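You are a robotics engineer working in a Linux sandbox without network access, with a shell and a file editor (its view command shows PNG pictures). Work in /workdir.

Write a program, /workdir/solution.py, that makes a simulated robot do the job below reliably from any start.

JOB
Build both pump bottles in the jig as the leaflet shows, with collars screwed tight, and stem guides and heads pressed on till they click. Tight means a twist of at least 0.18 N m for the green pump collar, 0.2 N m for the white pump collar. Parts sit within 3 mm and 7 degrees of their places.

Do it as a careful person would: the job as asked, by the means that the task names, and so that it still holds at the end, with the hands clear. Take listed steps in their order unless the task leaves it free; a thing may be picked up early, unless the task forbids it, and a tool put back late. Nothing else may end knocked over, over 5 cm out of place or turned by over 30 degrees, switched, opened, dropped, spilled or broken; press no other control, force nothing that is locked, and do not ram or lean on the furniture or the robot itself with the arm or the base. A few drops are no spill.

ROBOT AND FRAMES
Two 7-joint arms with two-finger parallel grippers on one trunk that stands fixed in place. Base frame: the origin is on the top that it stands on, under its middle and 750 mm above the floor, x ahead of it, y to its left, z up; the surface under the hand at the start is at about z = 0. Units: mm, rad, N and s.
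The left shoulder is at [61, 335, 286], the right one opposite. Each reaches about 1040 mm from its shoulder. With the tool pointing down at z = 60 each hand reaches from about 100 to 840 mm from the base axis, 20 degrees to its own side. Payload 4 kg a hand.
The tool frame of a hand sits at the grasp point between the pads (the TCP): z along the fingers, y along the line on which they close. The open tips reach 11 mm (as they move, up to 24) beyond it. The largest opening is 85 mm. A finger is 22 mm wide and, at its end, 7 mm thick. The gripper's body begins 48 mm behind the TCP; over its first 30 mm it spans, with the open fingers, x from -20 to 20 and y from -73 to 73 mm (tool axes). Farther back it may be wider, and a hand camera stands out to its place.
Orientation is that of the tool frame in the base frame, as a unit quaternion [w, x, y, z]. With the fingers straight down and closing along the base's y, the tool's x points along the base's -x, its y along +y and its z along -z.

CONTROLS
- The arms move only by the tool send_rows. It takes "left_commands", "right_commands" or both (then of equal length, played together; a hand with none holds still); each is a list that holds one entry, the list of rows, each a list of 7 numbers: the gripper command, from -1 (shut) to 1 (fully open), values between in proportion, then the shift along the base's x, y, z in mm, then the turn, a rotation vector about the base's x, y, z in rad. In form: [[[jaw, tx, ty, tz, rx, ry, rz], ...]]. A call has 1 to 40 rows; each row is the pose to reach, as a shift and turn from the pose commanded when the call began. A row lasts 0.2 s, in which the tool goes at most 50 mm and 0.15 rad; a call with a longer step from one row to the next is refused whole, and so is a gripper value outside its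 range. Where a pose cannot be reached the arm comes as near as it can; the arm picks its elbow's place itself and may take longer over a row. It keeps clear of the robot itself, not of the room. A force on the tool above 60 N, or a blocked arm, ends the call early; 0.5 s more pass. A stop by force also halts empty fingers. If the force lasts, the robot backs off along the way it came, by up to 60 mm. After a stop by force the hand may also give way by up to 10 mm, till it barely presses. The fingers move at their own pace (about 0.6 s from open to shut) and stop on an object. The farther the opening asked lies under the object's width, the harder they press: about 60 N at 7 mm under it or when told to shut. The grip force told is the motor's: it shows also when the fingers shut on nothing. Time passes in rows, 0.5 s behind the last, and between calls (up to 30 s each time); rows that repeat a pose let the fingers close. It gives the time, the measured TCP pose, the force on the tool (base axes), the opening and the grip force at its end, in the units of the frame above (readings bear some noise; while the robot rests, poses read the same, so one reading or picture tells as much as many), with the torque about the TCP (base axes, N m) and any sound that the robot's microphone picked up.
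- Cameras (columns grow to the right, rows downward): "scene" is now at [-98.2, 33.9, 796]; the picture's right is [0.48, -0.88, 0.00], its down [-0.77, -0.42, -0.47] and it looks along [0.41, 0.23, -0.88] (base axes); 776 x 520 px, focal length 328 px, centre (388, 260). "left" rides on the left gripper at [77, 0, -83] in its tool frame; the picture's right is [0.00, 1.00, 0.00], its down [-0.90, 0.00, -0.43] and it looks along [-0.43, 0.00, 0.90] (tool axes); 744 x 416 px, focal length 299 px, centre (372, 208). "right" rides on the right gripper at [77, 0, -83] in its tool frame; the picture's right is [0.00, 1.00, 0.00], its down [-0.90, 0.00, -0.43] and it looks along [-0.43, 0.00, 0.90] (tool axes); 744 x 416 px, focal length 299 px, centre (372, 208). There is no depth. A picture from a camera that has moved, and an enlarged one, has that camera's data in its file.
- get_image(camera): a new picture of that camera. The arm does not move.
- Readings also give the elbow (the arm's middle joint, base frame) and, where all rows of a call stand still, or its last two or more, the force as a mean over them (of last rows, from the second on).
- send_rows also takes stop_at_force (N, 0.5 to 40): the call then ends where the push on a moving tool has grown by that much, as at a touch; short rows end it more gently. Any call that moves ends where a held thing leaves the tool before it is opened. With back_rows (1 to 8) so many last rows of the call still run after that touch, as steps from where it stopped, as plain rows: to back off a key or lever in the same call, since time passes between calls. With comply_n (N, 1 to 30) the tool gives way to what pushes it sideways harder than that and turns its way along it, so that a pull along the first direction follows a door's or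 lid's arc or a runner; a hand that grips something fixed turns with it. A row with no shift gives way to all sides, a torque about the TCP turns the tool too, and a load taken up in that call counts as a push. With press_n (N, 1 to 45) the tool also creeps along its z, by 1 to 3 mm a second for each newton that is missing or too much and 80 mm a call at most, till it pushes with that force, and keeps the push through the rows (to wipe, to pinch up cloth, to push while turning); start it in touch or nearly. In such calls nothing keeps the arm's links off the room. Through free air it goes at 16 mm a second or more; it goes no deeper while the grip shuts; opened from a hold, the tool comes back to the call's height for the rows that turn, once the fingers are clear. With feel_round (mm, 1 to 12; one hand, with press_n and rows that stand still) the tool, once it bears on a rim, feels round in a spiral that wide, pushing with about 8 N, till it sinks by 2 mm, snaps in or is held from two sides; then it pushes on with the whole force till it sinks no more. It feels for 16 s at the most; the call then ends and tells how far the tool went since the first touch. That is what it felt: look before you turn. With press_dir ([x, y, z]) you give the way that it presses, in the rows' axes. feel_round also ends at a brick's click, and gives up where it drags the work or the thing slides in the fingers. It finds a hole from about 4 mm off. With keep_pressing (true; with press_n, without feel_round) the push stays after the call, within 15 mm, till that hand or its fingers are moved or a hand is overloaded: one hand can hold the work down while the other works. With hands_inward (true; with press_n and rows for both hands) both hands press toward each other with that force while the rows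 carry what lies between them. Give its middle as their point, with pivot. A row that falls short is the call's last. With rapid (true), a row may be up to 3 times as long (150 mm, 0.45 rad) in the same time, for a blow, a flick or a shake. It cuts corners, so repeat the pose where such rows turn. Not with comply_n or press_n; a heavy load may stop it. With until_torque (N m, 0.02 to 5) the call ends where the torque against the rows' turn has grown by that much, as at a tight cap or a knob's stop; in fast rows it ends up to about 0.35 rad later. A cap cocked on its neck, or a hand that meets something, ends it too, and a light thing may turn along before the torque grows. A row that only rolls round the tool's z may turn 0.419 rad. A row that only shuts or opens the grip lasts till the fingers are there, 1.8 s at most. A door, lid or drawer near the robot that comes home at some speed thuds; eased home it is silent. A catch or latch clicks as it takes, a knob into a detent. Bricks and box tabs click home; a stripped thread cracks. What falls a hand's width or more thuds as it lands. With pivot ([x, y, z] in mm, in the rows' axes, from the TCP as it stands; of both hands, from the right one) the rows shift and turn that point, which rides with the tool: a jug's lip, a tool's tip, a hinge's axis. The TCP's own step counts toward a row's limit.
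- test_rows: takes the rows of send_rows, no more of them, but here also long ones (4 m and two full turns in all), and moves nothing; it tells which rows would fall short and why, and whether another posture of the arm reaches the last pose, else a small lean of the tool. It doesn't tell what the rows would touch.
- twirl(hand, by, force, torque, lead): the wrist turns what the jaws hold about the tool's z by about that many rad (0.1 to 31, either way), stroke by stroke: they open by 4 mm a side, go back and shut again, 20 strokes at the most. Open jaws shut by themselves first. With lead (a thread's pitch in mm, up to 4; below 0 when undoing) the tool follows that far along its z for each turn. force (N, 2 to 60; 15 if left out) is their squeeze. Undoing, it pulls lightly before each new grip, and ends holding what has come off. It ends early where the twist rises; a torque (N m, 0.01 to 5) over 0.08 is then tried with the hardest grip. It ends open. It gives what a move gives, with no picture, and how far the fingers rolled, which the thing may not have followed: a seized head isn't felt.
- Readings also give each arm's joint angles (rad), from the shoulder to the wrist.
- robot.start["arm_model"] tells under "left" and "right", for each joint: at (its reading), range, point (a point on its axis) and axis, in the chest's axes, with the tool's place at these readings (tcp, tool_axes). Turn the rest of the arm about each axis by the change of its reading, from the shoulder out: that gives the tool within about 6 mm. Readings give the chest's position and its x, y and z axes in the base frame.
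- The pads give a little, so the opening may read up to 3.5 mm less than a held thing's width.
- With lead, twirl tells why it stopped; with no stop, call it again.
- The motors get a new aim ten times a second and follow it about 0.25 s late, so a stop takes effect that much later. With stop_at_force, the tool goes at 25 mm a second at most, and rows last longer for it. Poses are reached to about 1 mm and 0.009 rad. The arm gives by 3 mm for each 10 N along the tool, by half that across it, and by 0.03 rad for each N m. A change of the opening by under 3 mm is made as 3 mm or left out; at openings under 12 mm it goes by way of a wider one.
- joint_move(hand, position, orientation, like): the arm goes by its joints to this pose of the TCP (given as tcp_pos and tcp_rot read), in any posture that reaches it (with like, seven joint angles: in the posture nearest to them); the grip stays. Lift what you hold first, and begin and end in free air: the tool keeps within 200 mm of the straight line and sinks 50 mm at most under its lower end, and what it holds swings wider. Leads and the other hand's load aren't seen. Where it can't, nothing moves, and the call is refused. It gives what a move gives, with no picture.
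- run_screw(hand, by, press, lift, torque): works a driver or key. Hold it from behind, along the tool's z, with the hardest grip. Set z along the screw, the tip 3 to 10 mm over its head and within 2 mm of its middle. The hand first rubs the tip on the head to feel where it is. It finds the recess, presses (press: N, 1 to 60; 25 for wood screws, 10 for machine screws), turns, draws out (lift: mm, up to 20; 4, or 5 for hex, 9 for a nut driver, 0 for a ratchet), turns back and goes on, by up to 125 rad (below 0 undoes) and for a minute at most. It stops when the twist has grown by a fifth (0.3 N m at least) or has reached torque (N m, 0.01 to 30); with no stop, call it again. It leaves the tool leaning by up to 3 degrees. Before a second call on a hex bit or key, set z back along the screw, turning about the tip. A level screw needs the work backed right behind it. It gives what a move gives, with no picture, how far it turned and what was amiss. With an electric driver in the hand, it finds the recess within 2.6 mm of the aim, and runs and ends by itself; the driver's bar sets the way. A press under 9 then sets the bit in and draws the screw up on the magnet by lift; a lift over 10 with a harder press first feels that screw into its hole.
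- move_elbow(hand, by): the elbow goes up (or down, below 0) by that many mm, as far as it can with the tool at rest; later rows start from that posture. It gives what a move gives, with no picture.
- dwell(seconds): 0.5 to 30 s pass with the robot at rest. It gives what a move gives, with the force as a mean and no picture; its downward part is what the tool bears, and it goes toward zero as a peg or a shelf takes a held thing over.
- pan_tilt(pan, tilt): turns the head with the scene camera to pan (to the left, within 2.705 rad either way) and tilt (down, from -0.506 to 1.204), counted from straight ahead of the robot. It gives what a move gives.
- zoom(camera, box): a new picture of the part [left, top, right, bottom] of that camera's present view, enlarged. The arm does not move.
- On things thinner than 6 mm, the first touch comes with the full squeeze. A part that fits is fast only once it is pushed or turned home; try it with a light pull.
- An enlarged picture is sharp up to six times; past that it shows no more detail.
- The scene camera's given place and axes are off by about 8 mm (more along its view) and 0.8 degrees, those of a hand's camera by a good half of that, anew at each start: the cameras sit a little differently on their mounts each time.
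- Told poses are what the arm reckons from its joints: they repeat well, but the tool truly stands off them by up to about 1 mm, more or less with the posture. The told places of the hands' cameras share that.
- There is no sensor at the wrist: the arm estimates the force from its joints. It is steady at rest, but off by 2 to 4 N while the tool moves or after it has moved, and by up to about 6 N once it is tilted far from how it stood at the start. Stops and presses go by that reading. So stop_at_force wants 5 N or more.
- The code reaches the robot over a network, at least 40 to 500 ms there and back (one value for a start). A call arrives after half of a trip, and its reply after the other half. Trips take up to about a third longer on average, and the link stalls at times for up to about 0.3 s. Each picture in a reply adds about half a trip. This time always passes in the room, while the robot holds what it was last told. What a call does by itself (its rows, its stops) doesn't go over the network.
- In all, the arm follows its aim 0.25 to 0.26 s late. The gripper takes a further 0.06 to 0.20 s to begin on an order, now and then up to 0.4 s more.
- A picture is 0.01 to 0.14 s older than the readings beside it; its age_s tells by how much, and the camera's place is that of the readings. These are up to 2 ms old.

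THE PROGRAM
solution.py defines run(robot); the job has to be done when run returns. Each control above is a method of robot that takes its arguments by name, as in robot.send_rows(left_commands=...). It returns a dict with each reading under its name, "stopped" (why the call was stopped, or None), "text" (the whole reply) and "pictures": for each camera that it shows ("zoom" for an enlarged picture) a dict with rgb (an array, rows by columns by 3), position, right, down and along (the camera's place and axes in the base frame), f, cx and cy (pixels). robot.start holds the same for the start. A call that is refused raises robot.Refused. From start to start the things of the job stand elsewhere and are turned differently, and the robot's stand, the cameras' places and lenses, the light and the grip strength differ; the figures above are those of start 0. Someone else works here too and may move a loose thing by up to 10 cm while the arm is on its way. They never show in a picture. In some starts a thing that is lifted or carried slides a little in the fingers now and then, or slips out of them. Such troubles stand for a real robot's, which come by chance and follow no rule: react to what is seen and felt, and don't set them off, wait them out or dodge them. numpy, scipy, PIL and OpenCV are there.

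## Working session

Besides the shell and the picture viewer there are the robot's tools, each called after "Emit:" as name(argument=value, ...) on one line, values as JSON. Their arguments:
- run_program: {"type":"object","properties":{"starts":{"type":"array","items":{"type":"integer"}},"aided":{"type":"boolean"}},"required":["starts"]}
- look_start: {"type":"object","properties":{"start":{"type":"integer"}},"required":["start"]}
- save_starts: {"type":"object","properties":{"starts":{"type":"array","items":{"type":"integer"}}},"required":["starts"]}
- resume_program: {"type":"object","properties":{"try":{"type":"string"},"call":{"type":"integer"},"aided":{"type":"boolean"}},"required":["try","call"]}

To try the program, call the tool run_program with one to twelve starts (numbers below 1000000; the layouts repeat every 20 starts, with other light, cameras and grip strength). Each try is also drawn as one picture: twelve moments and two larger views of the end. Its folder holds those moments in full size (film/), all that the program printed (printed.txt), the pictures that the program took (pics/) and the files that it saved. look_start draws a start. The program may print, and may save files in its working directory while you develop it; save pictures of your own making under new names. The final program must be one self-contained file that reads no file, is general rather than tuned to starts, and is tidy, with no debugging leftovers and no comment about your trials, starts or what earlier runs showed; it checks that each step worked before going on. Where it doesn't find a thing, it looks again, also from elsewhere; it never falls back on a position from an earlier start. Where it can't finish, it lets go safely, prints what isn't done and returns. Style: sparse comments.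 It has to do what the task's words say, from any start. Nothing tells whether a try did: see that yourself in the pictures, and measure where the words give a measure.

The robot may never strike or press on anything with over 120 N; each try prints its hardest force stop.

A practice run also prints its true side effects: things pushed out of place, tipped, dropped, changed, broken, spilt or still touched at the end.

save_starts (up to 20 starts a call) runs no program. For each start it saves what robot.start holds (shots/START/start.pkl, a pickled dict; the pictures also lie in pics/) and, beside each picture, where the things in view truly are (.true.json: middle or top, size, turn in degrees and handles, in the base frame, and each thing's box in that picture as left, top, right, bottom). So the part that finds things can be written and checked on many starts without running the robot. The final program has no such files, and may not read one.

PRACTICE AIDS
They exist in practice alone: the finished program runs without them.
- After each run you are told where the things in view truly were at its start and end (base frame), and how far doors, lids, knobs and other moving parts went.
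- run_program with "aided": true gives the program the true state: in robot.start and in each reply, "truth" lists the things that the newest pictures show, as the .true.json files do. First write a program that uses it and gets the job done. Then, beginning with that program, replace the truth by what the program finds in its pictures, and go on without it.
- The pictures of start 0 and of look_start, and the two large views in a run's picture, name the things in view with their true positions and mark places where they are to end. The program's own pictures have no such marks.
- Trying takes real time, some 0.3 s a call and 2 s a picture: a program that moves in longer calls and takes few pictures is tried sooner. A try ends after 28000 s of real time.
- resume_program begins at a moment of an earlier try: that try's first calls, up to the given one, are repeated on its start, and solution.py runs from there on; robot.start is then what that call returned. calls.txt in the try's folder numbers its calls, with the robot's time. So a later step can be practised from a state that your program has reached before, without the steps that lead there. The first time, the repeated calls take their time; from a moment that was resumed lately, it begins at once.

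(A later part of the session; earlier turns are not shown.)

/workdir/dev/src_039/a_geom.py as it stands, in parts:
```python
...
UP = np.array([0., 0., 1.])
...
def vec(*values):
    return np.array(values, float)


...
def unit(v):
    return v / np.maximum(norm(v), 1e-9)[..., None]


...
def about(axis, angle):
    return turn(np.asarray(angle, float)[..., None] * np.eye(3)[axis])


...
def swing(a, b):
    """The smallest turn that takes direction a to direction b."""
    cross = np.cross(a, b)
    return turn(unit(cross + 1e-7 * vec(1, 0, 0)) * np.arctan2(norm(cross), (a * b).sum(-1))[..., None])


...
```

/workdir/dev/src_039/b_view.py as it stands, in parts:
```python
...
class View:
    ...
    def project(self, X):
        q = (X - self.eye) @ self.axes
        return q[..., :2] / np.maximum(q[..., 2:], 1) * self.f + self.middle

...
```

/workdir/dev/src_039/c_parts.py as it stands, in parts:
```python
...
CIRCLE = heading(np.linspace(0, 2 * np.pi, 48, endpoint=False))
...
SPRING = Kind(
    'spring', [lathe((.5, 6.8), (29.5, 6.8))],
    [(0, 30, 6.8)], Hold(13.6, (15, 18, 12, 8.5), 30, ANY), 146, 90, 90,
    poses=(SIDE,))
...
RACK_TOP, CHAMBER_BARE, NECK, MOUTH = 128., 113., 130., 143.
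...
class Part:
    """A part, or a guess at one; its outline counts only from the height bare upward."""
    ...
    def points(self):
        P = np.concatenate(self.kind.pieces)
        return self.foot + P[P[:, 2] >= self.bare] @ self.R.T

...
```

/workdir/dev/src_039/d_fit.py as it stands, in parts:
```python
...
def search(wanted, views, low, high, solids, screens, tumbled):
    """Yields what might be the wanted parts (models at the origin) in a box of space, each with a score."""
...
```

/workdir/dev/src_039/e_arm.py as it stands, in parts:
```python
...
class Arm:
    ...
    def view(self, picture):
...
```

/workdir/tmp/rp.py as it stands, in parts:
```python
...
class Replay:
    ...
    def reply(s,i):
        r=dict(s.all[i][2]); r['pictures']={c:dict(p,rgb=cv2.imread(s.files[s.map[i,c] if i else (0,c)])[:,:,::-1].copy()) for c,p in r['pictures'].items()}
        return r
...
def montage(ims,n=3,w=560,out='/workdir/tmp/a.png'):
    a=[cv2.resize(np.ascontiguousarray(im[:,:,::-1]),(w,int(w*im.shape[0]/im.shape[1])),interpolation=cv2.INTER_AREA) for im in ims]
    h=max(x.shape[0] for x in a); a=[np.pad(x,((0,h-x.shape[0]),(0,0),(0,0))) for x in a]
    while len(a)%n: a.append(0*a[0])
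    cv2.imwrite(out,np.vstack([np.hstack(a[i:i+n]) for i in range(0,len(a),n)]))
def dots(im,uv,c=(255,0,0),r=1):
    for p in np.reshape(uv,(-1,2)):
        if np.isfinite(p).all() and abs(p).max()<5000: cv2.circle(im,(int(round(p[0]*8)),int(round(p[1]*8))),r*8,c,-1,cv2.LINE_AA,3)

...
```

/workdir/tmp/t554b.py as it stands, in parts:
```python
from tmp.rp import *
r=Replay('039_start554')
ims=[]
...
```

```bash
cd /workdir && cat src/d_fit.py
```

```text
# ---------------------------------------------------------------- matching parts to pictures

def ramp(values, zero, one):
    return np.clip((values - zero) / (one - zero), 0, 1)


def blurred(image, sigma):
    return cv2.GaussianBlur(image, (0, 0), max(sigma, .6))


def closed(image, reach):
    return cv2.morphologyEx(image, cv2.MORPH_CLOSE, np.ones((2 * int(reach) + 1,) * 2, np.uint8))


def develop(view, X, usual):
    """Adds a view's tones, and maps of how well each pixel suits each colour near X; usual is the board's warmth."""
    scale = min(view.scale(X), 30)
    view.tones = (tones(blurred(view.rgb.astype(np.float32), .1 * scale)) - view.cast).astype(np.float32)
    bright, red, blue = np.moveaxis(blurred(view.tones, .4 * scale), -1, 0)
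    warm = red - blue
    green = ramp(-red - blue, .03, .11) * ramp(warm, .1, -.1)
    board = warm[(warm > usual - .09) & (warm < -.17) & (green < .1)]
    board = min(np.median(board) if board.size > warm.size / 20 else usual, -.24)
    light = view.tones[..., 0]
    even = cv2.medianBlur(np.uint8(light * 40), 2 * int(1.5 * scale + .5) + 1) / np.float32(40)
    ripple = blurred(abs(light - even), 1.2 * scale)

    def paler(than, by):
        return ramp(warm, than, than + by) * ramp(warm, .35, .15) * (1 - green)
    coolest = min(board, usual + .03)
    white = paler(coolest + .04, .06)
    white = np.maximum(white, closed(white, 7 * scale) * paler(coolest + .02, .04))
    steel = closed(paler(board - .03, .06), 1.8 * scale) * ramp(ripple, .016, .032)
    wood = np.median(bright[warm > .4]) if (warm > .4).any() else 0
    view.maps = {'green': green, 'white': white, 'cream': paler(board + .04, .06), 'steel': steel,
                 'blue': ramp(warm - usual, -.02, -.14), 'brown': ramp(warm, -.1, .1) * ramp(bright - wood, .1, .4),
                 'not wood': ramp(warm, .35, .05)}
    return view


def find_edges(view, part, uv, normals, inner, reach, fine):
    """How far outward of each outline pixel the picture's edge lies (mm), and how plain it is (0 to 1)."""
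    scale = view.scale(part.middle())
    blur = max(.8 / scale, reach / 7) if fine else max(reach / 5, 1 / scale)
    step = blur / 1.5
    offsets = np.arange(-round(reach / step) - 3, round(reach / step) + 4) * step
    line = uv[:, None] + normals[:, None] * scale * offsets[:, None]
    profile = sample(view.tones if fine else view.maps[part.colour], line)
    slope = 3.8 * ndimage.gaussian_filter1d(profile, 1.5, 1, 1, mode='nearest')
    response = np.tanh(norm(slope * vec(1, 3, 3)) / .6) if fine else -slope * ~inner[:, None]
    shift, _ = strongest(response * np.exp(-.7 * (offsets / reach) ** 2), offsets)
    at = np.clip(np.round((shift - offsets[0]) / step).astype(int), 0, len(offsets) - 1)
    return shift, ramp(response[np.arange(len(uv)), at], .1, .6)


def moved(part, change):
    """A copy shifted by change[:3] and turned about its middle by change[3:]."""
    new, R, middle = copy.copy(part), turn(change[3:]), part.middle()
    new.foot, new.R = middle + change[:3] + R @ (part.foot - middle), R @ part.R
    return new


def difference(part, other):
    """The change that takes other to part; a roll about a round part's axis does not count."""
    R = part.R @ other.R.T if part.kind is HEAD else swing(other.R[:, 2], part.R[:, 2])
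    return np.r_[part.middle() - other.middle(), rotvec(R)]


def leeway(shift, tilt, roll=None, axes=np.eye(3)):
    """The stiffness that holds a fit near a guess which may be off by these spreads along and about the axes."""
    spread = np.r_[np.broadcast_to(shift, 3), np.broadcast_to(tilt, 2), roll or np.max(tilt)]
    frame = np.kron(np.eye(2), axes)
    return frame @ np.diag(spread ** -2.) @ frame.T


FREE = leeway(30, 2.)
COARSE, FINE = (6, 6, 4, 4, 3, 2.5, 2), (1.5, 1.2, 1, .8, .8)


def fit(guess, views, screens=(), stiffness=FREE, coarse=COARSE, fine=FINE):
    """Moves a guess till its outline lies on the edges in the views."""
    part = guess
    if guess.kind is SPRING and coarse:
        coarse, fine = (*coarse, 2, 2, 2), ()
    if guess.kind is BOTTLE:
        coarse, fine = (), (*(1.5 * reach for reach in coarse), *fine)
    for k, reach in enumerate((*coarse, *fine)):
        A, b = stiffness + leeway(2 * reach, .1 * reach), -stiffness @ difference(part, guess)
        for view in views:
            X, uv, normals, inner = part.outline(view, screens)
            if len(X) < 5:
                continue
            shift, weight = find_edges(view, part, uv, normals, inner, reach, k >= len(coarse))
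            weight = weight / (1 + (2 * shift / reach) ** 2) * (8 / reach) ** 2 / 10
            across = np.c_[normals, -(normals * (uv - view.middle)).sum(1) / view.f] @ view.axes.T
            J = np.c_[across, np.cross(X - part.middle(), across)]
            A, b = A + (J.T * weight) @ J, b + J.T @ (weight * shift)
        part = moved(part, np.linalg.solve(A, b))
        if part.kind is not HEAD:
            part.R = swing(guess.R[:, 2], part.R[:, 2]) @ guess.R
    return part


def edge_scores(parts, views, screens, changes):
    """For many small changes of the parts' poses at once, how well their outlines lie on edges (0 to 1)."""
    total, count = 0, 1e-9
    for view in views:
        scale = view.scale(parts[0].middle())
        smooth = blurred(view.tones, .2 * scale)
        for part in parts:
            X, _, normals, _ = part.outline(view, screens)
            if len(X):
                turned = (X - part.middle()) @ turn(changes[:, 3:]).swapaxes(1, 2)
                uv = view.project(part.middle() + changes[:, None, :3] + turned)
                step = normals * max(.4 * scale, 1)
                contrast = norm((sample(smooth, uv + step) - sample(smooth, uv - step)) * vec(1, 3, 3))
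                total, count = total + np.nan_to_num(np.tanh(contrast / .3), nan=.3).sum(1), count + len(X)
    return total / count + np.zeros(len(changes))


def level_shift(parts, views, screens, reach, doubt=.001):
    """The level shift that lays the parts' outlines best on edges, and how well they lie there."""
    shift = np.zeros(6)
    for span in (np.arange(-reach, reach + .1, .4), np.linspace(-.4, .4, 9)):
        changes = shift + grid(span, span, *[[0]] * 4).reshape(-1, 6)
        scores = edge_scores(parts, views, screens, changes)
        shift = changes[np.argmax(scores - doubt * norm(changes) ** 2)]
    return shift[:3], scores.max()


def relocated(part, views, screens):
    """Where a part in a pump is seen to be, and how well its outline lies there."""
    ways = np.zeros((1, 6))
    if part.kind is HEAD:
        ways = np.outer(np.arange(-8, 9), vec(0, 0, 0, 0, 0, .04))
    span = np.arange(-3, 3.1, .5)
    changes = (grid(span, span, np.arange(-3, 6.1, 1.), *[[0]] * 3).reshape(-1, 1, 6) + ways).reshape(-1, 6)
    scores = edge_scores([part], views, screens, changes)
    best = changes[np.argmax(scores - .006 * norm(changes))]
    return fit(moved(part, best), views, screens, leeway(1, .02, .05), ()), scores.max()


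def glint(kind, view, axis):
    """How bright a chamber's dark floor is where a ball or a spring would cover it, against the wall round it."""
    def rings(*radii):
        return view.rectified(vec(*axis, SPRING.seat) + np.multiply.outer(radii, CIRCLE)).mean()
    return (rings(3.2, 3.6, 4) if kind is BALL else rings(5.7, 6.1, 6.5, 6.9, 7.3)) / rings(9, 9.5)


def in_hand(expected, view):
    """Where a held part is; it can only have slid or turned along the pads."""
    if expected.kind is SPRING:     # its coils give edges wherever it is
        return expected
    R, pitches = view.hand[1], np.arange(-10, 11) * .03 * (expected.kind is not BALL)
    x, z, pitch = grid(np.arange(-3, 3.1, .5), np.arange(-8, 8.1, .5), pitches).reshape(-1, 3).T
    changes = np.c_[np.outer(x, R[:, 0]) + np.outer(z, R[:, 2]), np.outer(pitch, R[:, 1])]
    scores = edge_scores([expected], [view], (), changes)
    best = np.argmax(scores - .012 * abs(x) - .008 * abs(z) - .25 * abs(pitch))
    slid = scores[best] > scores[(abs(x) < 1.1) & (abs(z) < 1.1) & (abs(pitch) < .04)].max() + .08
    stiffness = leeway(vec(1, .4, 1.5) if slid else vec(.3, .3, .3), vec(.004, .04 if slid else .006), .02, R)
    note('   in hand', slid, np.r_[x[best], z[best], pitch[best]], round(scores[best], 2))  #dbg
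    return fit(moved(expected, changes[best] * slid), [view], (), stiffness, (), (1.5, 1, .8, .8))


def support(part, views, screens=()):
    """For each view, how well the part's colour fills its outline and ends there, and how many points tell."""
    scores, counts = [], []
    for view in views:
        X, uv, normals, inner = part.outline(view, screens)
        uv, out = uv[~inner], normals[~inner] * view.scale(part.middle())
        across = uv[:, None] + out[:, None] * vec(-2.5, -1.2, 1.3, 2.5)[:, None]
        values = sample(view.maps[part.colour], across) if len(uv) else np.zeros((1, 4))
        scores.append(np.maximum(values[:, :2].mean(1) - values[:, 2:].mean(1), 0).mean())
        counts.append(len(uv))
    return vec(*scores), vec(*counts)


def sharpness(part, views, screens=()):
    """For each view, the share of the outline that lies on an edge."""
    shares = []
    for view in views:
        X, uv, normals, inner = part.outline(view, screens)
        shift, weight = find_edges(view, part, uv, normals, inner, 1.5, True) if len(uv) else (np.zeros(1), np.zeros(1))
        shares.append((weight * ramp(abs(shift), 1, .4)).mean())
    return vec(*shares)


def upside_down(part, view):
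    """Whether a standing collar or guide, seen at a slant, shows the opening that belongs to its other end."""
    kind, upright = part.kind, part.R[2, 2] > 0
    centre = part.at(kind.height * upright)

    def step(radius):
        within, without = (sample(view.tones, view.project(centre + r * CIRCLE)) for r in (radius - .55, radius + .55))
        return norm((without - within) * vec(1, 3, 3))
    narrow = np.mean(step(kind.mouth) > step(kind.cavity - .2))
    telling = abs(part.R[2, 2]) > .98 and .26 < lean(unit(view.eye - centre)) < 1
    note('   opening', upright, round(narrow, 2), telling)  #dbg
    return telling and (narrow < .4 if upright else narrow > .65)


def sparkle(view, X):
    """How much brighter than round it the picture gets within a ball's breadth of each point."""
    uv, scale = view.project(X)[..., None, :], view.scale(X)[..., None, None]
    disc = np.concatenate([radius * CIRCLE[::step] for radius, step in ((.6, 12), (1.4, 6), (2.1, 4), (2.8, 3))])
    within, round_it = (sample(view.tones[..., 0], uv + scale * spots[:, :2]) for spots in (disc, 6.8 * CIRCLE[::3]))
    return within.max(-1) - np.sort(round_it, -1)[..., -4]


def rating(part, views, screens=()):
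    """From 0 to 1, how well the views bear a part out."""
    scores, counts = support(part, views, screens)
    if part.kind is BALL:
        scores = ramp(vec(*[sparkle(view, part.middle()) for view in views]), .05, .55)
    elif part.kind is BOTTLE:
        X = part.middle() + .6 * (part.points() - part.middle())
        scores = ramp(vec(*[sample(view.maps[part.colour], view.project(X)).mean() for view in views]), 0, .3)
        scores = (scores * sharpness(part, views, screens)) ** .65
    elif part.kind is not SPRING:
        scores = np.sqrt(scores * sharpness(part, views, screens))
    weights = ramp(counts / max(counts.max(), 1 if part.kind is BALL else 30), .15, .6)
    return scores @ weights / max(weights.sum(), min(len(views), 2))


# ---------------------------------------------------------------- searching a space for parts

VOXEL = 2.


def hull(views, colour, X):
    """How far the views agree that each point has the colour."""
    values = []
    for view in views:
        uv = view.project(X)
        values.append(np.where(view.shows(uv), sample(view.maps[colour], uv), np.float32(2)))
    values = np.sort(values, 0)
    return np.where(values[1] < 2, (values[0] + values[1]) / 2, 0)


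def attitudes(kind, steepest):
    rings = [(0, 1), (.4, 6), (.8, 12), (1.2, 16), (1.57, 16), (2.2, 8), (3.1, 1)]
    axes = np.array([heading(2 * np.pi * k / count) * np.sin(slant) + UP * np.cos(slant)
                     for slant, count in rings if slant <= steepest for k in range(count)])
    rolls = about(2, ALL_ROUND if kind is HEAD else [0])
    return (swing(UP, axes)[:, None] @ rolls).reshape(-1, 3, 3)


def toppled(kind):
    """The attitudes in which a part lies when it has fallen over."""
    return (about(2, np.arange(32) * np.pi / 16)[:, None] @ swing(unit(np.array(kind.poses)), UP)).reshape(-1, 3, 3)


def stencil(model):
    """Points in a part and points just round it, from its middle, and their weights."""
    size = max(model.kind.height - model.bare, 64)
    X = model.middle() + np.random.default_rng(0).uniform(-1, 1, (60000, 3)) * size * .65
    X, hollow = X[X[:, 2] > model.bare], model.kind.mouth * (model.kind is COLLAR)
    depth = clearance(X[:, None], 0, model.solids())
    within, round_it = X[(depth < -.5) & (norm(X[:, :2]) > hollow)][:40], X[(depth > 2.5) & (depth < 5.5)][:60]
    weights = np.r_[np.ones(len(within)) / len(within), -np.ones(len(round_it)) / len(round_it)]
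    return np.r_[within, round_it] - model.middle(), weights


def candidates(model, volume, low, turns, count):
    """The poses at which a part's shape best suits a volume of its colour, well apart from each other."""
    points, weights = stencil(model)
    border = int(norm(points).max() / VOXEL) + 2
    padded = np.pad(volume, border).astype(np.float32)
    strides = np.array(padded.strides) // padded.itemsize
    places = 2 * np.argwhere(ndimage.maximum_filter(volume, 11 if model.kind is COLLAR else 3)[::2, ::2, ::2] > .45)
    if not len(places):
        return
    at = (places + border) @ strides
    steps = [np.round(points @ R.T / VOXEL).astype(int) @ strides for R in turns]
    scores = np.array([padded.ravel()[at[:, None] + step] @ weights for step in steps])
    for _ in range(count):
        k, i = np.unravel_index(scores.argmax(), scores.shape)
        if scores[k, i] < .15:
            return
        yield Part(model.kind, model.colour, low + VOXEL * places[i] - turns[k] @ model.middle(), turns[k], model.bare)
        pointer = turns[:, :, 0 if model.kind is HEAD else 2]
        alike = pointer @ pointer[k] > (-2 if model.kind is SPRING else .5)
        scores[np.ix_(alike, norm(places - places[i]) * VOXEL < max(13, model.kind.width * .8))] = 0


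def at_rest(part, views, screens):
    """The poses near a fitted part's in which it would stand or lie exactly on a level."""
    levels = vec(0, BOARD_TOP, JIG_TOP, *{HEAD: [HEAD_FOOT], CHAMBER: [CHAMBER_FOOT]}.get(part.kind, []))
    for settling in part.settlings():
        if norm(settling) < .6:
            guess = fit(moved(part, np.r_[0, 0, 0, settling]), views, screens, leeway(3, .002, .3), coarse=(2,))
            for rise in levels - guess.lowest():
                if abs(rise) < (8 if part.kind is BOTTLE else 5):
                    resting = moved(guess, vec(0, 0, rise, 0, 0, 0))
                    yield fit(resting, views, screens, leeway(vec(3, 3, .02), .001, .3), coarse=(2,))


def refined(part, views, screens):
    """A closer fit of a part whose height and tilt are known fairly well."""
    exact = norm(part.settlings()).min() < .01
    stiffness = leeway(vec(4, 4, .02 if exact else 1), .001 if exact else .06, .15)
    if part.kind is SPRING:
        return fit(part, views, screens, stiffness)
    return fit(moved(part, np.r_[level_shift([part], views, screens, 5)[0], 0, 0, 0]), views, screens, stiffness, ())


def overlap(part, other):
    core = np.array([part.at(h) for h in np.linspace(part.bare, part.kind.height, 7)[1:-1]])
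    return clearance(core, 0, other.solids()) < 2


def search(wanted, views, low, high, solids, screens, tumbled):
    """Yields what might be the wanted parts (models at the origin) in a box of space, each with a score."""
    X = grid(*[np.arange(a, b, VOXEL) for a, b in zip(low, high)]).astype(np.float32)
    volumes = {}
    for model in {str(model): model for model in wanted}.values():
        if model.colour not in volumes:
            volume = volumes[model.colour] = hull(views, model.colour, X)
            volume[volume > 0] *= clearance(X[volume > 0][:, None], 0, solids, 4) > 1.5
        kind, volume, whole = model.kind, volumes[model.colour], Part(model.kind, model.colour)
        guesses = [*candidates(model, volume, low, attitudes(kind, 0), 6)]
        if tumbled or kind in (SPRING, PISTON):
            guesses += candidates(whole, volume, low, attitudes(kind, 3.2 if tumbled else 1.6), 8)
        if kind is BOTTLE or (kind in (COLLAR, GUIDE, HEAD) and not tumbled):
            tilt = .18 if kind is BOTTLE else .4
            guesses += [moved(guess, np.r_[0, 0, 0, tilt * way]) for guess in guesses[:2] for way in CIRCLE[::8]]
        lying = [fit(guess, views, screens, leeway(30, .01, 2.))
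                 for guess in candidates(whole, volume, low, toppled(kind), 6 * tumbled)]
        free = [fit(guess, views, screens) for guess in guesses + lying]
        for part in free + [pose for part in free + lying for pose in at_rest(part, views, screens)]:
            doubt = (part in free) * (.07 + .1 * (norm(part.settlings()).min() < .15))
            part.score = rating(part, views, screens) - doubt
            yield part


def blanked(view, lines, bodies):
    """A copy of a view without the outlines of some convex sets of points, and without the whole of some others."""
    view, blank = copy.copy(view), np.zeros((view.height, view.width), np.uint8)
    for k, X in enumerate(lines + bodies):
        corners = cv2.convexHull(np.int32(np.round(view.project(X))))
        cv2.polylines(blank, [corners], True, 1, max(int(view.scale(X[0])), 1))
        if k >= len(lines):
            cv2.fillConvexPoly(blank, corners, 1)
    view.tones = np.where(blank[..., None], np.float32(np.nan), view.tones)
    return view


def outlined(model, views, places, count):
    """The poses at rest on some places of a level in which a part's outline lies best on edges, whatever its colour."""
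    centre, guesses = places.mean(0), []
    changes = np.c_[places - centre, np.zeros(places.shape)]
    for R in (np.eye(3), *toppled(model.kind)):
        part = Part(model.kind, model.colour, R=R)
        part.foot = centre - vec(*part.middle()[:2], part.lowest())
        if all(norm(difference(part, other)[3:]) > .1 for _, other in guesses):
            scores = edge_scores([part], views, (), changes)
            guesses.append((scores.max(), moved(part, changes[scores.argmax()])))
    return [guess for _, guess in sorted(guesses, key=lambda pair: -pair[0])[:count]]


def specks(view, X):
    """A map of the bright spots that stand alone and are too short to be a line, for balls near X."""
    scale = view.scale(X)
    light, half = tones(blurred(view.rgb.astype(np.float32), .15 * scale))[..., 0], int(7 * scale)
    ends = [np.int32(np.round(half + np.outer([-half, half], way[:2]))).tolist() for way in CIRCLE[:24:2]]
    lines = [cv2.line(np.zeros((2 * half + 1,) * 2, np.uint8), a, b, 1) for a, b in ends]
    spots = light - np.max([cv2.morphologyEx(light, cv2.MORPH_OPEN, line | line[::-1, ::-1]) for line in lines], 0)
    radius = norm(grid(*[np.arange(-int(10 * scale), int(10 * scale) + 1) / scale] * 2))
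    disc, ring = radius < 3.2, (radius > 6) & (radius < 10)
    return cv2.filter2D(np.minimum(spots, .5), -1, np.float32(disc / disc.sum() - 2.5 * ring / ring.sum()))


def ball_scores(views, X, screens):
    """How plainly each point shows a speck in the two views that show it least."""
    values = []
    for view in views:
        uv = view.project(X)
        shown = view.shows(uv, 12) & ~np.any([screen.hides(view.eye, X) for screen in (*view.screens, *screens)], 0)
        values.append(np.where(shown, sample(specks(view, X.mean(0)), uv), 9))
    values = np.sort(values, 0)
    return np.where(values[1] < 9, np.minimum((values[0] + values[1]) / 2, 2 * values[0] + .02), 0)
```

```bash
cd /workdir && cat > tmp/t554c.py <<'E'
from tmp.rp import *
r=Replay('039_start554')
ims=[]
for i in (221,229,231,250,252):
    v=r.view(i); im=r.reply(i)['pictures']['zoom']['rgb'].copy()
    p,R=v.hand
    if i>221:
        ax=R.T@UP
        print(i,'axis in tool',ax, p, v.eye)
        part=Part(SPRING,'steel',p+R@vec(13.01,.05,24.53)-15*UP)
        dots(im,v.project(part.points()),r=1)
        for s in r.sockets: dots(im,v.project(s*vec(1,1,0)+MOUTH*UP+9.8*CIRCLE),(0,255,0),r=1)
    else:
        ax=unit(vec(.24,.97,0)); ax=about(2,-.07)@ax
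        part=Part(SPRING,'steel',vec(276.29,27.5,12.8),swing(UP,ax)); dots(im,v.project(part.points()),r=1)
    cv2.putText(im,str(i),(10,30),0,1,(255,255,0),2)
    ims.append(im)
montage(ims,2,780)
E
python3 -m tmp.t554c
```

```text
229 axis in tool [-0.97  0.   -0.24] [256.8 213.7 194. ] [345.68 165.46 143.57]
231 axis in tool [-0.97  0.   -0.24] [221.3 153.1 194.2] [309.9  104.35 143.75]
250 axis in tool [-0.97  0.01 -0.24] [256.7 212.9 195.4] [345.49 164.51 144.96]
252 axis in tool [-0.97  0.   -0.24] [221.9 153.2 193.7] [310.6  104.64 143.26]
```

View /workdir/tmp/a.png

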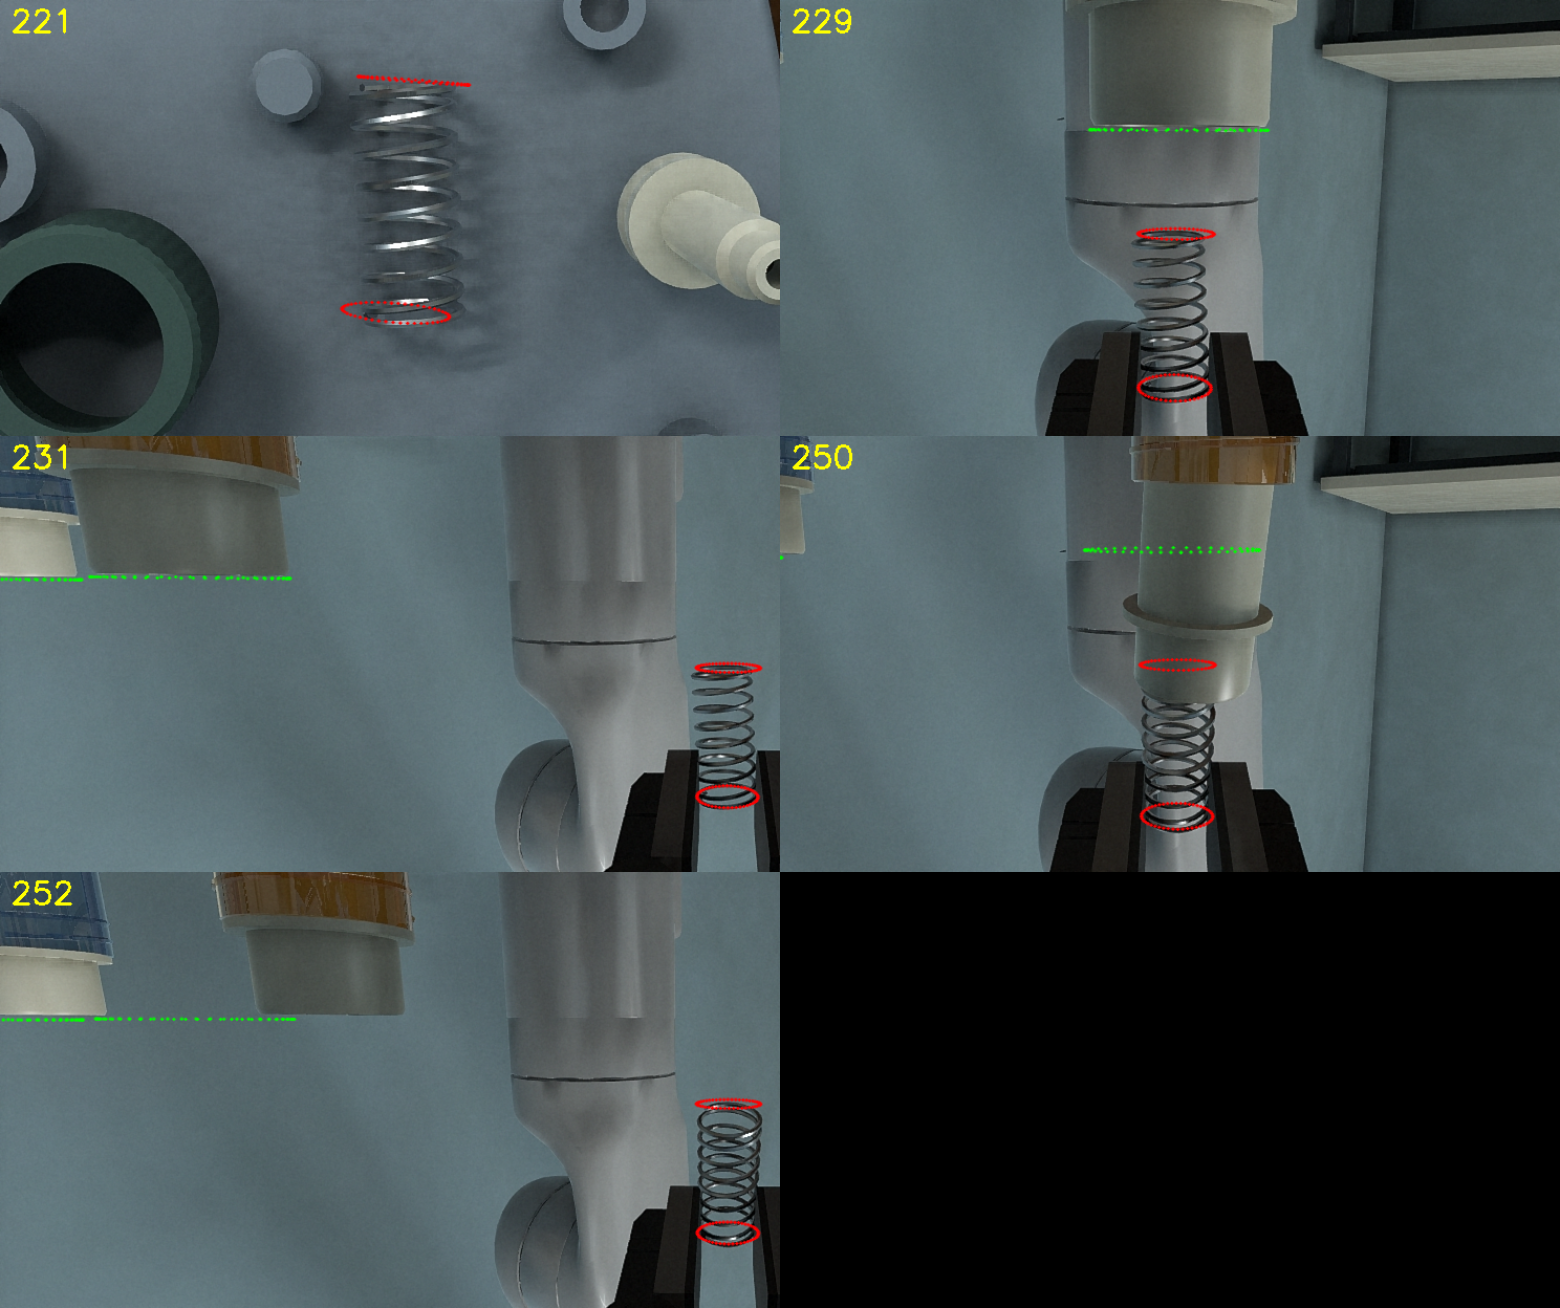

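```bash
cd /workdir && python3 - <<'E'
import glob,re
from collections import Counter
C=Counter()
for f in sorted(glob.glob('runs/0[2-3]*/out.txt')):
    cur=None; felt=[]
    def flush():
        if cur and felt:
            C[cur[0],min(len(felt),4)]+=1
            if cur[0] in('spring',) and (len(felt)>1 or cur[1]>.6): print(f.split('/')[1],cur,felt[:10])
    for l in open(f):
        m=re.search(r'take (.*?) (left|right) cost \S+ slant (\S+)',l)
        if m: flush(); cur=(m.group(1).split()[-1],float(m.group(3))); felt=[]
        m=re.search(r'felt \[.*?\] \[(.*?)\] (\S+)',l)
        if m: felt.append(float(m.group(2)))
    flush()
for k in sorted(C): print(k,C[k])
E
```

```text
025_start200 ('spring', 0.0) [141.6, 140.9, 130.8]
025_start201 ('spring', 1.32) [128.9]
025_start203 ('spring', 1.08) [135.9]
025_start208 ('spring', 1.57) [138.7, 138.4, 128.5]
025_start210 ('spring', 1.08) [140.0, 129.6]
025_start211 ('spring', 1.32) [142.8, 142.6, 142.6, 142.6, 142.8, 142.6, 142.6, 142.4, 128.7]
025_start212 ('spring', 1.32) [135.1]
025_start213 ('spring', 0.0) [139.8, 129.1]
025_start213 ('spring', 0.0) [141.2, 141.0, 140.9, 141.0, 141.3, 140.1, 140.1, 139.6, 140.6, 140.4]
025_start213 ('spring', 1.32) [144.3, 144.1, 144.1, 143.9, 144.0, 144.1, 144.0, 143.9, 144.1, 144.1]
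028_start201 ('spring', 1.32) [128.7]
028_start202 ('spring', 1.08) [129.7]
028_start203 ('spring', 1.08) [136.2]
028_start206 ('spring', 1.32) [136.4]
028_start207 ('spring', 1.32) [129.5]
028_start208 ('spring', 1.57) [129.4]
028_start210 ('spring', 1.08) [130.0]
028_start211 ('spring', 1.32) [129.2]
028_start213 ('spring', 0.0) [141.9, 141.0, 142.2, 129.3]
030_start306 ('spring', 1.57) [129.6]
030_start308 ('spring', 1.57) [129.1]
030_start312 ('spring', 1.32) [135.2]
031_start243 ('spring', 1.08) [136.7]
031_start247 ('spring', 1.57) [127.2]
031_start251 ('spring', 1.32) [129.1]
031_start259 ('spring', 1.32) [129.6]
032_start261 ('spring', 0.0) [141.4, 126.5]
032_start261 ('spring', 1.57) [142.5, 143.2, 143.2, 143.0, 141.8, 143.1, 126.3]
032_start262 ('spring', 1.08) [132.3]
032_start263 ('spring', 1.08) [136.2]
032_start267 ('spring', 1.57) [130.6]
032_start271 ('spring', 1.32) [129.7]
033_start267 ('spring', 1.57) [129.2]
033_start270 ('spring', 1.57) [137.5, 137.9, 137.9, 137.7, 126.6]
033_start272 ('spring', 1.32) [136.1]
033_start274 ('spring', 0.0) [139.6, 126.3]
034_start400 ('spring', 0.0) [140.1, 128.3]
034_start401 ('spring', 1.57) [128.7]
034_start403 ('spring', 1.08) [136.2]
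034_start406 ('spring', 1.32) [136.6]
034_start407 ('spring', 1.57) [130.2]
034_start408 ('spring', 1.32) [137.2]
034_start410 ('spring', 1.08) [129.0]
034_start411 ('spring', 1.32) [128.8]
035_start412 ('spring', 1.32) [129.5]
036_start501 ('spring', 0.0) [139.3, 139.5, 126.0]
036_start501 ('spring', 1.57) [127.4]
036_start502 ('spring', 1.08) [132.6]
036_start503 ('spring', 1.08) [136.9]
036_start506 ('spring', 1.32) [129.0]
036_start507 ('spring', 1.57) [129.4]
036_start508 ('spring', 1.32) [136.8]
036_start510 ('spring', 1.32) [129.0]
036_start511 ('spring', 1.32) [128.4]
037_start443 ('spring', 1.08) [135.9]
037_start447 ('spring', 1.57) [129.6]
037_start450 ('spring', 1.08) [129.4]
037_start452 ('spring', 1.32) [129.8]
038_start537 ('spring', 0.0) [136.0, 128.6]
038_start541 ('spring', 1.32) [128.2]
038_start542 ('spring', 1.32) [132.3]
038_start543 ('spring', 1.32) [136.1]
039_start546 ('spring', 1.08) [129.0]
039_start547 ('spring', 1.32) [128.9]
039_start548 ('spring', 1.57) [130.3]
039_start550 ('spring', 1.08) [129.6]
039_start551 ('spring', 1.32) [130.0]
039_start552 ('spring', 1.32) [133.4]
039_start554 ('spring', 1.32) [139.3, 139.1, 139.5, 139.2, 139.1, 139.2, 139.1]
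('ball', 1) 256
('bottle', 1) 280
('bottle', 2) 1
('bottle', 4) 4
('chamber', 1) 257
('chamber', 2) 10
('chamber', 3) 5
('chamber', 4) 8
('collar', 1) 163
('collar', 2) 27
('collar', 3) 14
('collar', 4) 29
('guide', 1) 204
('guide', 2) 10
('guide', 3) 2
('guide', 4) 4
('head', 1) 211
('head', 2) 1
('head', 4) 2
('piston', 1) 228
('piston', 4) 6
('spring', 1) 230
('spring', 2) 6
('spring', 3) 3
('spring', 4) 7
```

```bash
cd /workdir && python3 - <<'E'
import json,glob,numpy as np
for s in range(20):
    T={}
    for f in glob.glob(f'shots/{s}/pics/*.true.json'):
        d=json.load(open(f)); 
        for t in (d if isinstance(d,list) else d.get('things',d.get('truth',[]))): T[t['name'],tuple(t.get('centre',t.get('middle',[0])))]=t
    if s==0: print([k[0] for k in T]); print(list(T.values())[0])
    jig=[t for k,t in T.items() if 'jig' in k[0]]
    if not jig: continue
    j=np.array(jig[0]['centre'])
    print(s,j[:2].round(),[(k[0][:14],(np.array(t['centre'])-j*[1,1,0]).round().tolist(),t['size'],t.get('turn')) for k,t in T.items() if 'leaf' in k[0] or (t['centre'][0]-j[0]>230 and -520<t['centre'][1]-j[1]<-300)])
E
```

```text
['empty blue bottle', 'pump chamber', 'pump spring', 'pump piston', 'pump chamber', 'pump spring', 'pump piston', 'green pump collar', 'green stem guide', 'green spout head', 'white pump collar', 'white stem guide', 'white spout head', 'green pump head', 'green pump swivel', 'dust cap']
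{'name': 'empty blue bottle', 'centre': [312.0, 334.0, 61.0], 'size': [58.0, 58.0, 122.0], 'yaw': 77.0, 'tilt': 0, 'foot_top_z': [0.0, 122.0], 'box': [165, 0, 255, 52]}
```

```bash
cd /workdir && cat src/b_view.py
```

```text
# ---------------------------------------------------------------- pictures

class View:
    """A picture with its camera's corrected place and axes."""

    def __init__(self, picture, cast=np.zeros(3)):
        self.rgb = np.asarray(picture['rgb'])
        self.height, self.width = self.rgb.shape[:2]
        self.f = picture['f']
        self.middle = vec(picture['cx'] - .5, picture['cy'] - .5)
        axes = np.stack([picture['right'], picture['down'], picture['along']], 1)
        self.told = vec(*picture['position']), Rotation.from_matrix(axes).as_matrix()
        self.eye, self.axes = self.told
        self.cast, self.hand, self.screens = cast, None, []

    def correct(self, correction):
        place, axes = self.told
        self.eye, self.axes = place + axes @ correction[:3], axes @ turn(correction[3:] / 100)

    def project(self, X):
        q = (X - self.eye) @ self.axes
        return q[..., :2] / np.maximum(q[..., 2:], 1) * self.f + self.middle

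    def scale(self, X):
        """Pixels to the millimetre at X."""
        return self.f / np.maximum((X - self.eye) @ self.axes[:, 2], 1)

    def rays(self, uv):
        return np.concatenate([(uv - self.middle) / self.f, np.ones(uv.shape[:-1] + (1,))], -1) @ self.axes.T

    def on_plane(self, uv, z):
        ray = self.rays(uv)
        return self.eye + ray * ((z - self.eye[2]) / ray[..., 2:])

    def shows(self, uv, border=3):
        return ((uv > border) & (uv < vec(self.width, self.height) - 1 - border)).all(-1)

    def rectified(self, X):
        return sample(self.rgb, self.project(X)).astype(np.float32)


def sample(image, uv):
    flat = uv.reshape(-1, 2).astype(np.float32)
    count = len(flat)
    flat = np.pad(flat, ((0, -count % 512), (0, 0))).reshape(-1, 512, 2)
    values = cv2.remap(image, flat, None, cv2.INTER_LINEAR, borderMode=cv2.BORDER_REPLICATE)
    return values.reshape(-1, *image.shape[2:])[:count].reshape(uv.shape[:-1] + image.shape[2:])


def tones(rgb):
    """Log brightness, redness and blueness."""
    r, g, b = np.moveaxis(np.log(rgb.astype(np.float32) + 8), -1, 0)
    return np.stack([(r + g + b) / 3, r - g, b - g], -1)


def strongest(values, offsets):
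    """Where each row of values peaks, between the samples, and how high; the ends do not count."""
    rows, index = np.arange(len(values)), values[:, 1:-1].argmax(1) + 1
    a, b, c = (values[rows, index + k] for k in (-1, 0, 1))
    place = index + np.clip(.5 * (a - c) / np.minimum(a - 2 * b + c, -1e-9), -1, 1)
    return np.interp(place, np.arange(len(offsets)), offsets), b * (b >= np.maximum(a, c))


def bright_edge(view, X, toward, reach):
    """Pixels near the points X where the picture turns brighter toward the given side, and which points have one."""
    offsets = np.linspace(-reach, reach, 61)
    bright = view.rectified(X[:, None] + toward[:, None] * offsets[:, None]).sum(-1)
    shift, strength = strongest(ndimage.gaussian_filter1d(bright, 3, axis=1, order=1, mode='nearest'), offsets)
    uv = view.project(X + toward * shift[:, None])
    return uv, view.shows(uv) & (strength > .5 * np.median(strength))


# ---------------------------------------------------------------- the jig and the room round it

JIG_TOP, RING_RADIUS, SOCKET_SPACING = 32., 40., 94.


def find_rings(view, centre, reach, step):
    """Rough centres of the blue and the orange ring, or None."""
    span = np.arange(-reach, reach, step)
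    X = grid(centre[0] + span, centre[1] + span, [JIG_TOP])[:, :, 0]
    rgb = view.rectified(X)
    blue = (rgb[..., 2] - rgb[..., 0]) / (rgb.sum(-1) + 30) * view.shows(view.project(X))
    radius = norm(grid(*[np.arange(-(48 // step), 48 // step + 1) * step] * 2))
    band, round_it = (abs(radius - 36.5) < 3), (abs(radius - 44) < 2.5) | (abs(radius - 29.5) < 2)
    kernel = (band / band.sum() - round_it / round_it.sum()).astype(np.float32)
    response = cv2.filter2D(blue.astype(np.float32), -1, kernel)

    def peaks(r):
        at = np.argwhere((r == ndimage.maximum_filter(r, 7)) & (r > .025))
        return [(r[i, j], X[i, j]) for i, j in at]
    pairs = [(min(a, b), A, B) for a, A in peaks(response) for b, B in peaks(-response)
             if abs(norm(A - B) - SOCKET_SPACING) < 13]
    return np.array(max(pairs, key=lambda pair: pair[0])[1:]) if pairs else None


def ring_edge(view, centre):
    """Pixels on the outer edge of a coloured ring."""
    rays = heading(np.linspace(0, 2 * np.pi, 90, endpoint=False))
    uv, found = bright_edge(view, centre + RING_RADIUS * rays, rays, 5.)
    return uv[found]


def pad_misfit(view, gap):
    """Finds two sharp edges on each fingertip; returns a function that tells how far off the camera sees them."""
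    p, R = view.hand
    rows = [(side * (gap / 2 + 1.35), z, side, 0) for side in (-1, 1) for z in np.linspace(8, 34, 12)]
    rows += [(side * (gap / 2 + y), 37.4, 0, 1) for side in (-1, 1) for y in np.linspace(2.7, 5.7, 10)]
    X = p + np.array([(PAD_HALF, y, tip_reach(gap) - z) for y, z, _, _ in rows]) @ R.T
    toward = np.array([(0, y, z) for _, _, y, z in rows]) @ R.T
    uv, found = bright_edge(view, X, toward, 2.5)

    def misfit(correction):
        view.correct(correction)
        return 8 * ((view.eye - X) * unit(np.cross(view.rays(uv), np.cross(toward, R[:, 0])))).sum(1)[found]
    return misfit


def fit_rings(views, edges, rough, correction=None, more=lambda correction: []):
    """Socket centres from the rings' edges; without a correction given, the camera's is fitted too."""
    blue, orange = rough

    def sockets(x):
        return vec(x[0], x[1], JIG_TOP) + np.outer([.5, -.5], SOCKET_SPACING * heading(x[2]))

    def misfit(x):
        parts = [[4 * (x[3] - RING_RADIUS)]]
        if correction is None:
            parts += [x[4:] / vec(8, 8, 12, 1, 1, 1), more(x[4:])]
        for view, rings in zip(views, edges):
            view.correct(x[4:] if correction is None else correction)
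            parts += [norm(view.on_plane(uv, JIG_TOP) - c) - x[3] for uv, c in zip(rings, sockets(x))]
        return np.concatenate(parts)
    azimuth = np.arctan2(*(blue - orange)[1::-1])
    x = np.r_[(blue + orange)[:2] / 2, azimuth, RING_RADIUS, np.zeros(6 * (correction is None))]
    for scale in (2., .5):
        x = least_squares(misfit, x, loss='soft_l1', f_scale=scale).x
    return sockets(x), x[4:], np.median(abs(misfit(x)))


def best_border(view, score, origins, directions, length):
    """Of the given lines on the table, the one across which score rises most (toward the line's left)."""
    along = np.linspace(*length, 60)[:, None]
    best = -np.inf, None, None
    for direction in directions:
        left = np.cross(UP, direction)
        line = origins[:, None, None] + (along * direction)[:, None] + vec(-11, -5, 5, 11)[:, None] * left
        values = score(tones(view.rectified(line)))
        rise = np.maximum(values[..., 2:].min(-1) - values[..., :2].max(-1), 0).mean(1)
        rise = ndimage.gaussian_filter1d(rise, 1.5)
        best = max(best, (rise.max(), origins[rise.argmax()], left), key=lambda b: b[0])
    return best


def room_borders(view, jig):
    """The foot lines of the wall and of the leaflet, each as a point and the way into it."""
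    def not_wood(t):
        return 1 - np.clip((t[..., 1] - t[..., 2] - .3) / .2, 0, 1)

    def paper(t):
        return not_wood(t) * (t[..., 0] > 4.2)
    foot = vec(jig[0], jig[1], 0)
    wall = best_border(view, not_wood, foot + np.outer(np.arange(250, 600, 2), [0, 1, 0]),
                       heading(np.radians(np.arange(-4, 5))), (100, 480))
    leaflet = best_border(view, paper, foot + np.outer(np.arange(150, 450, 2), [1, 0, 0]),
                          heading(np.radians(np.arange(-110, -69, 2))), (-90, 230))
    return wall, leaflet
```

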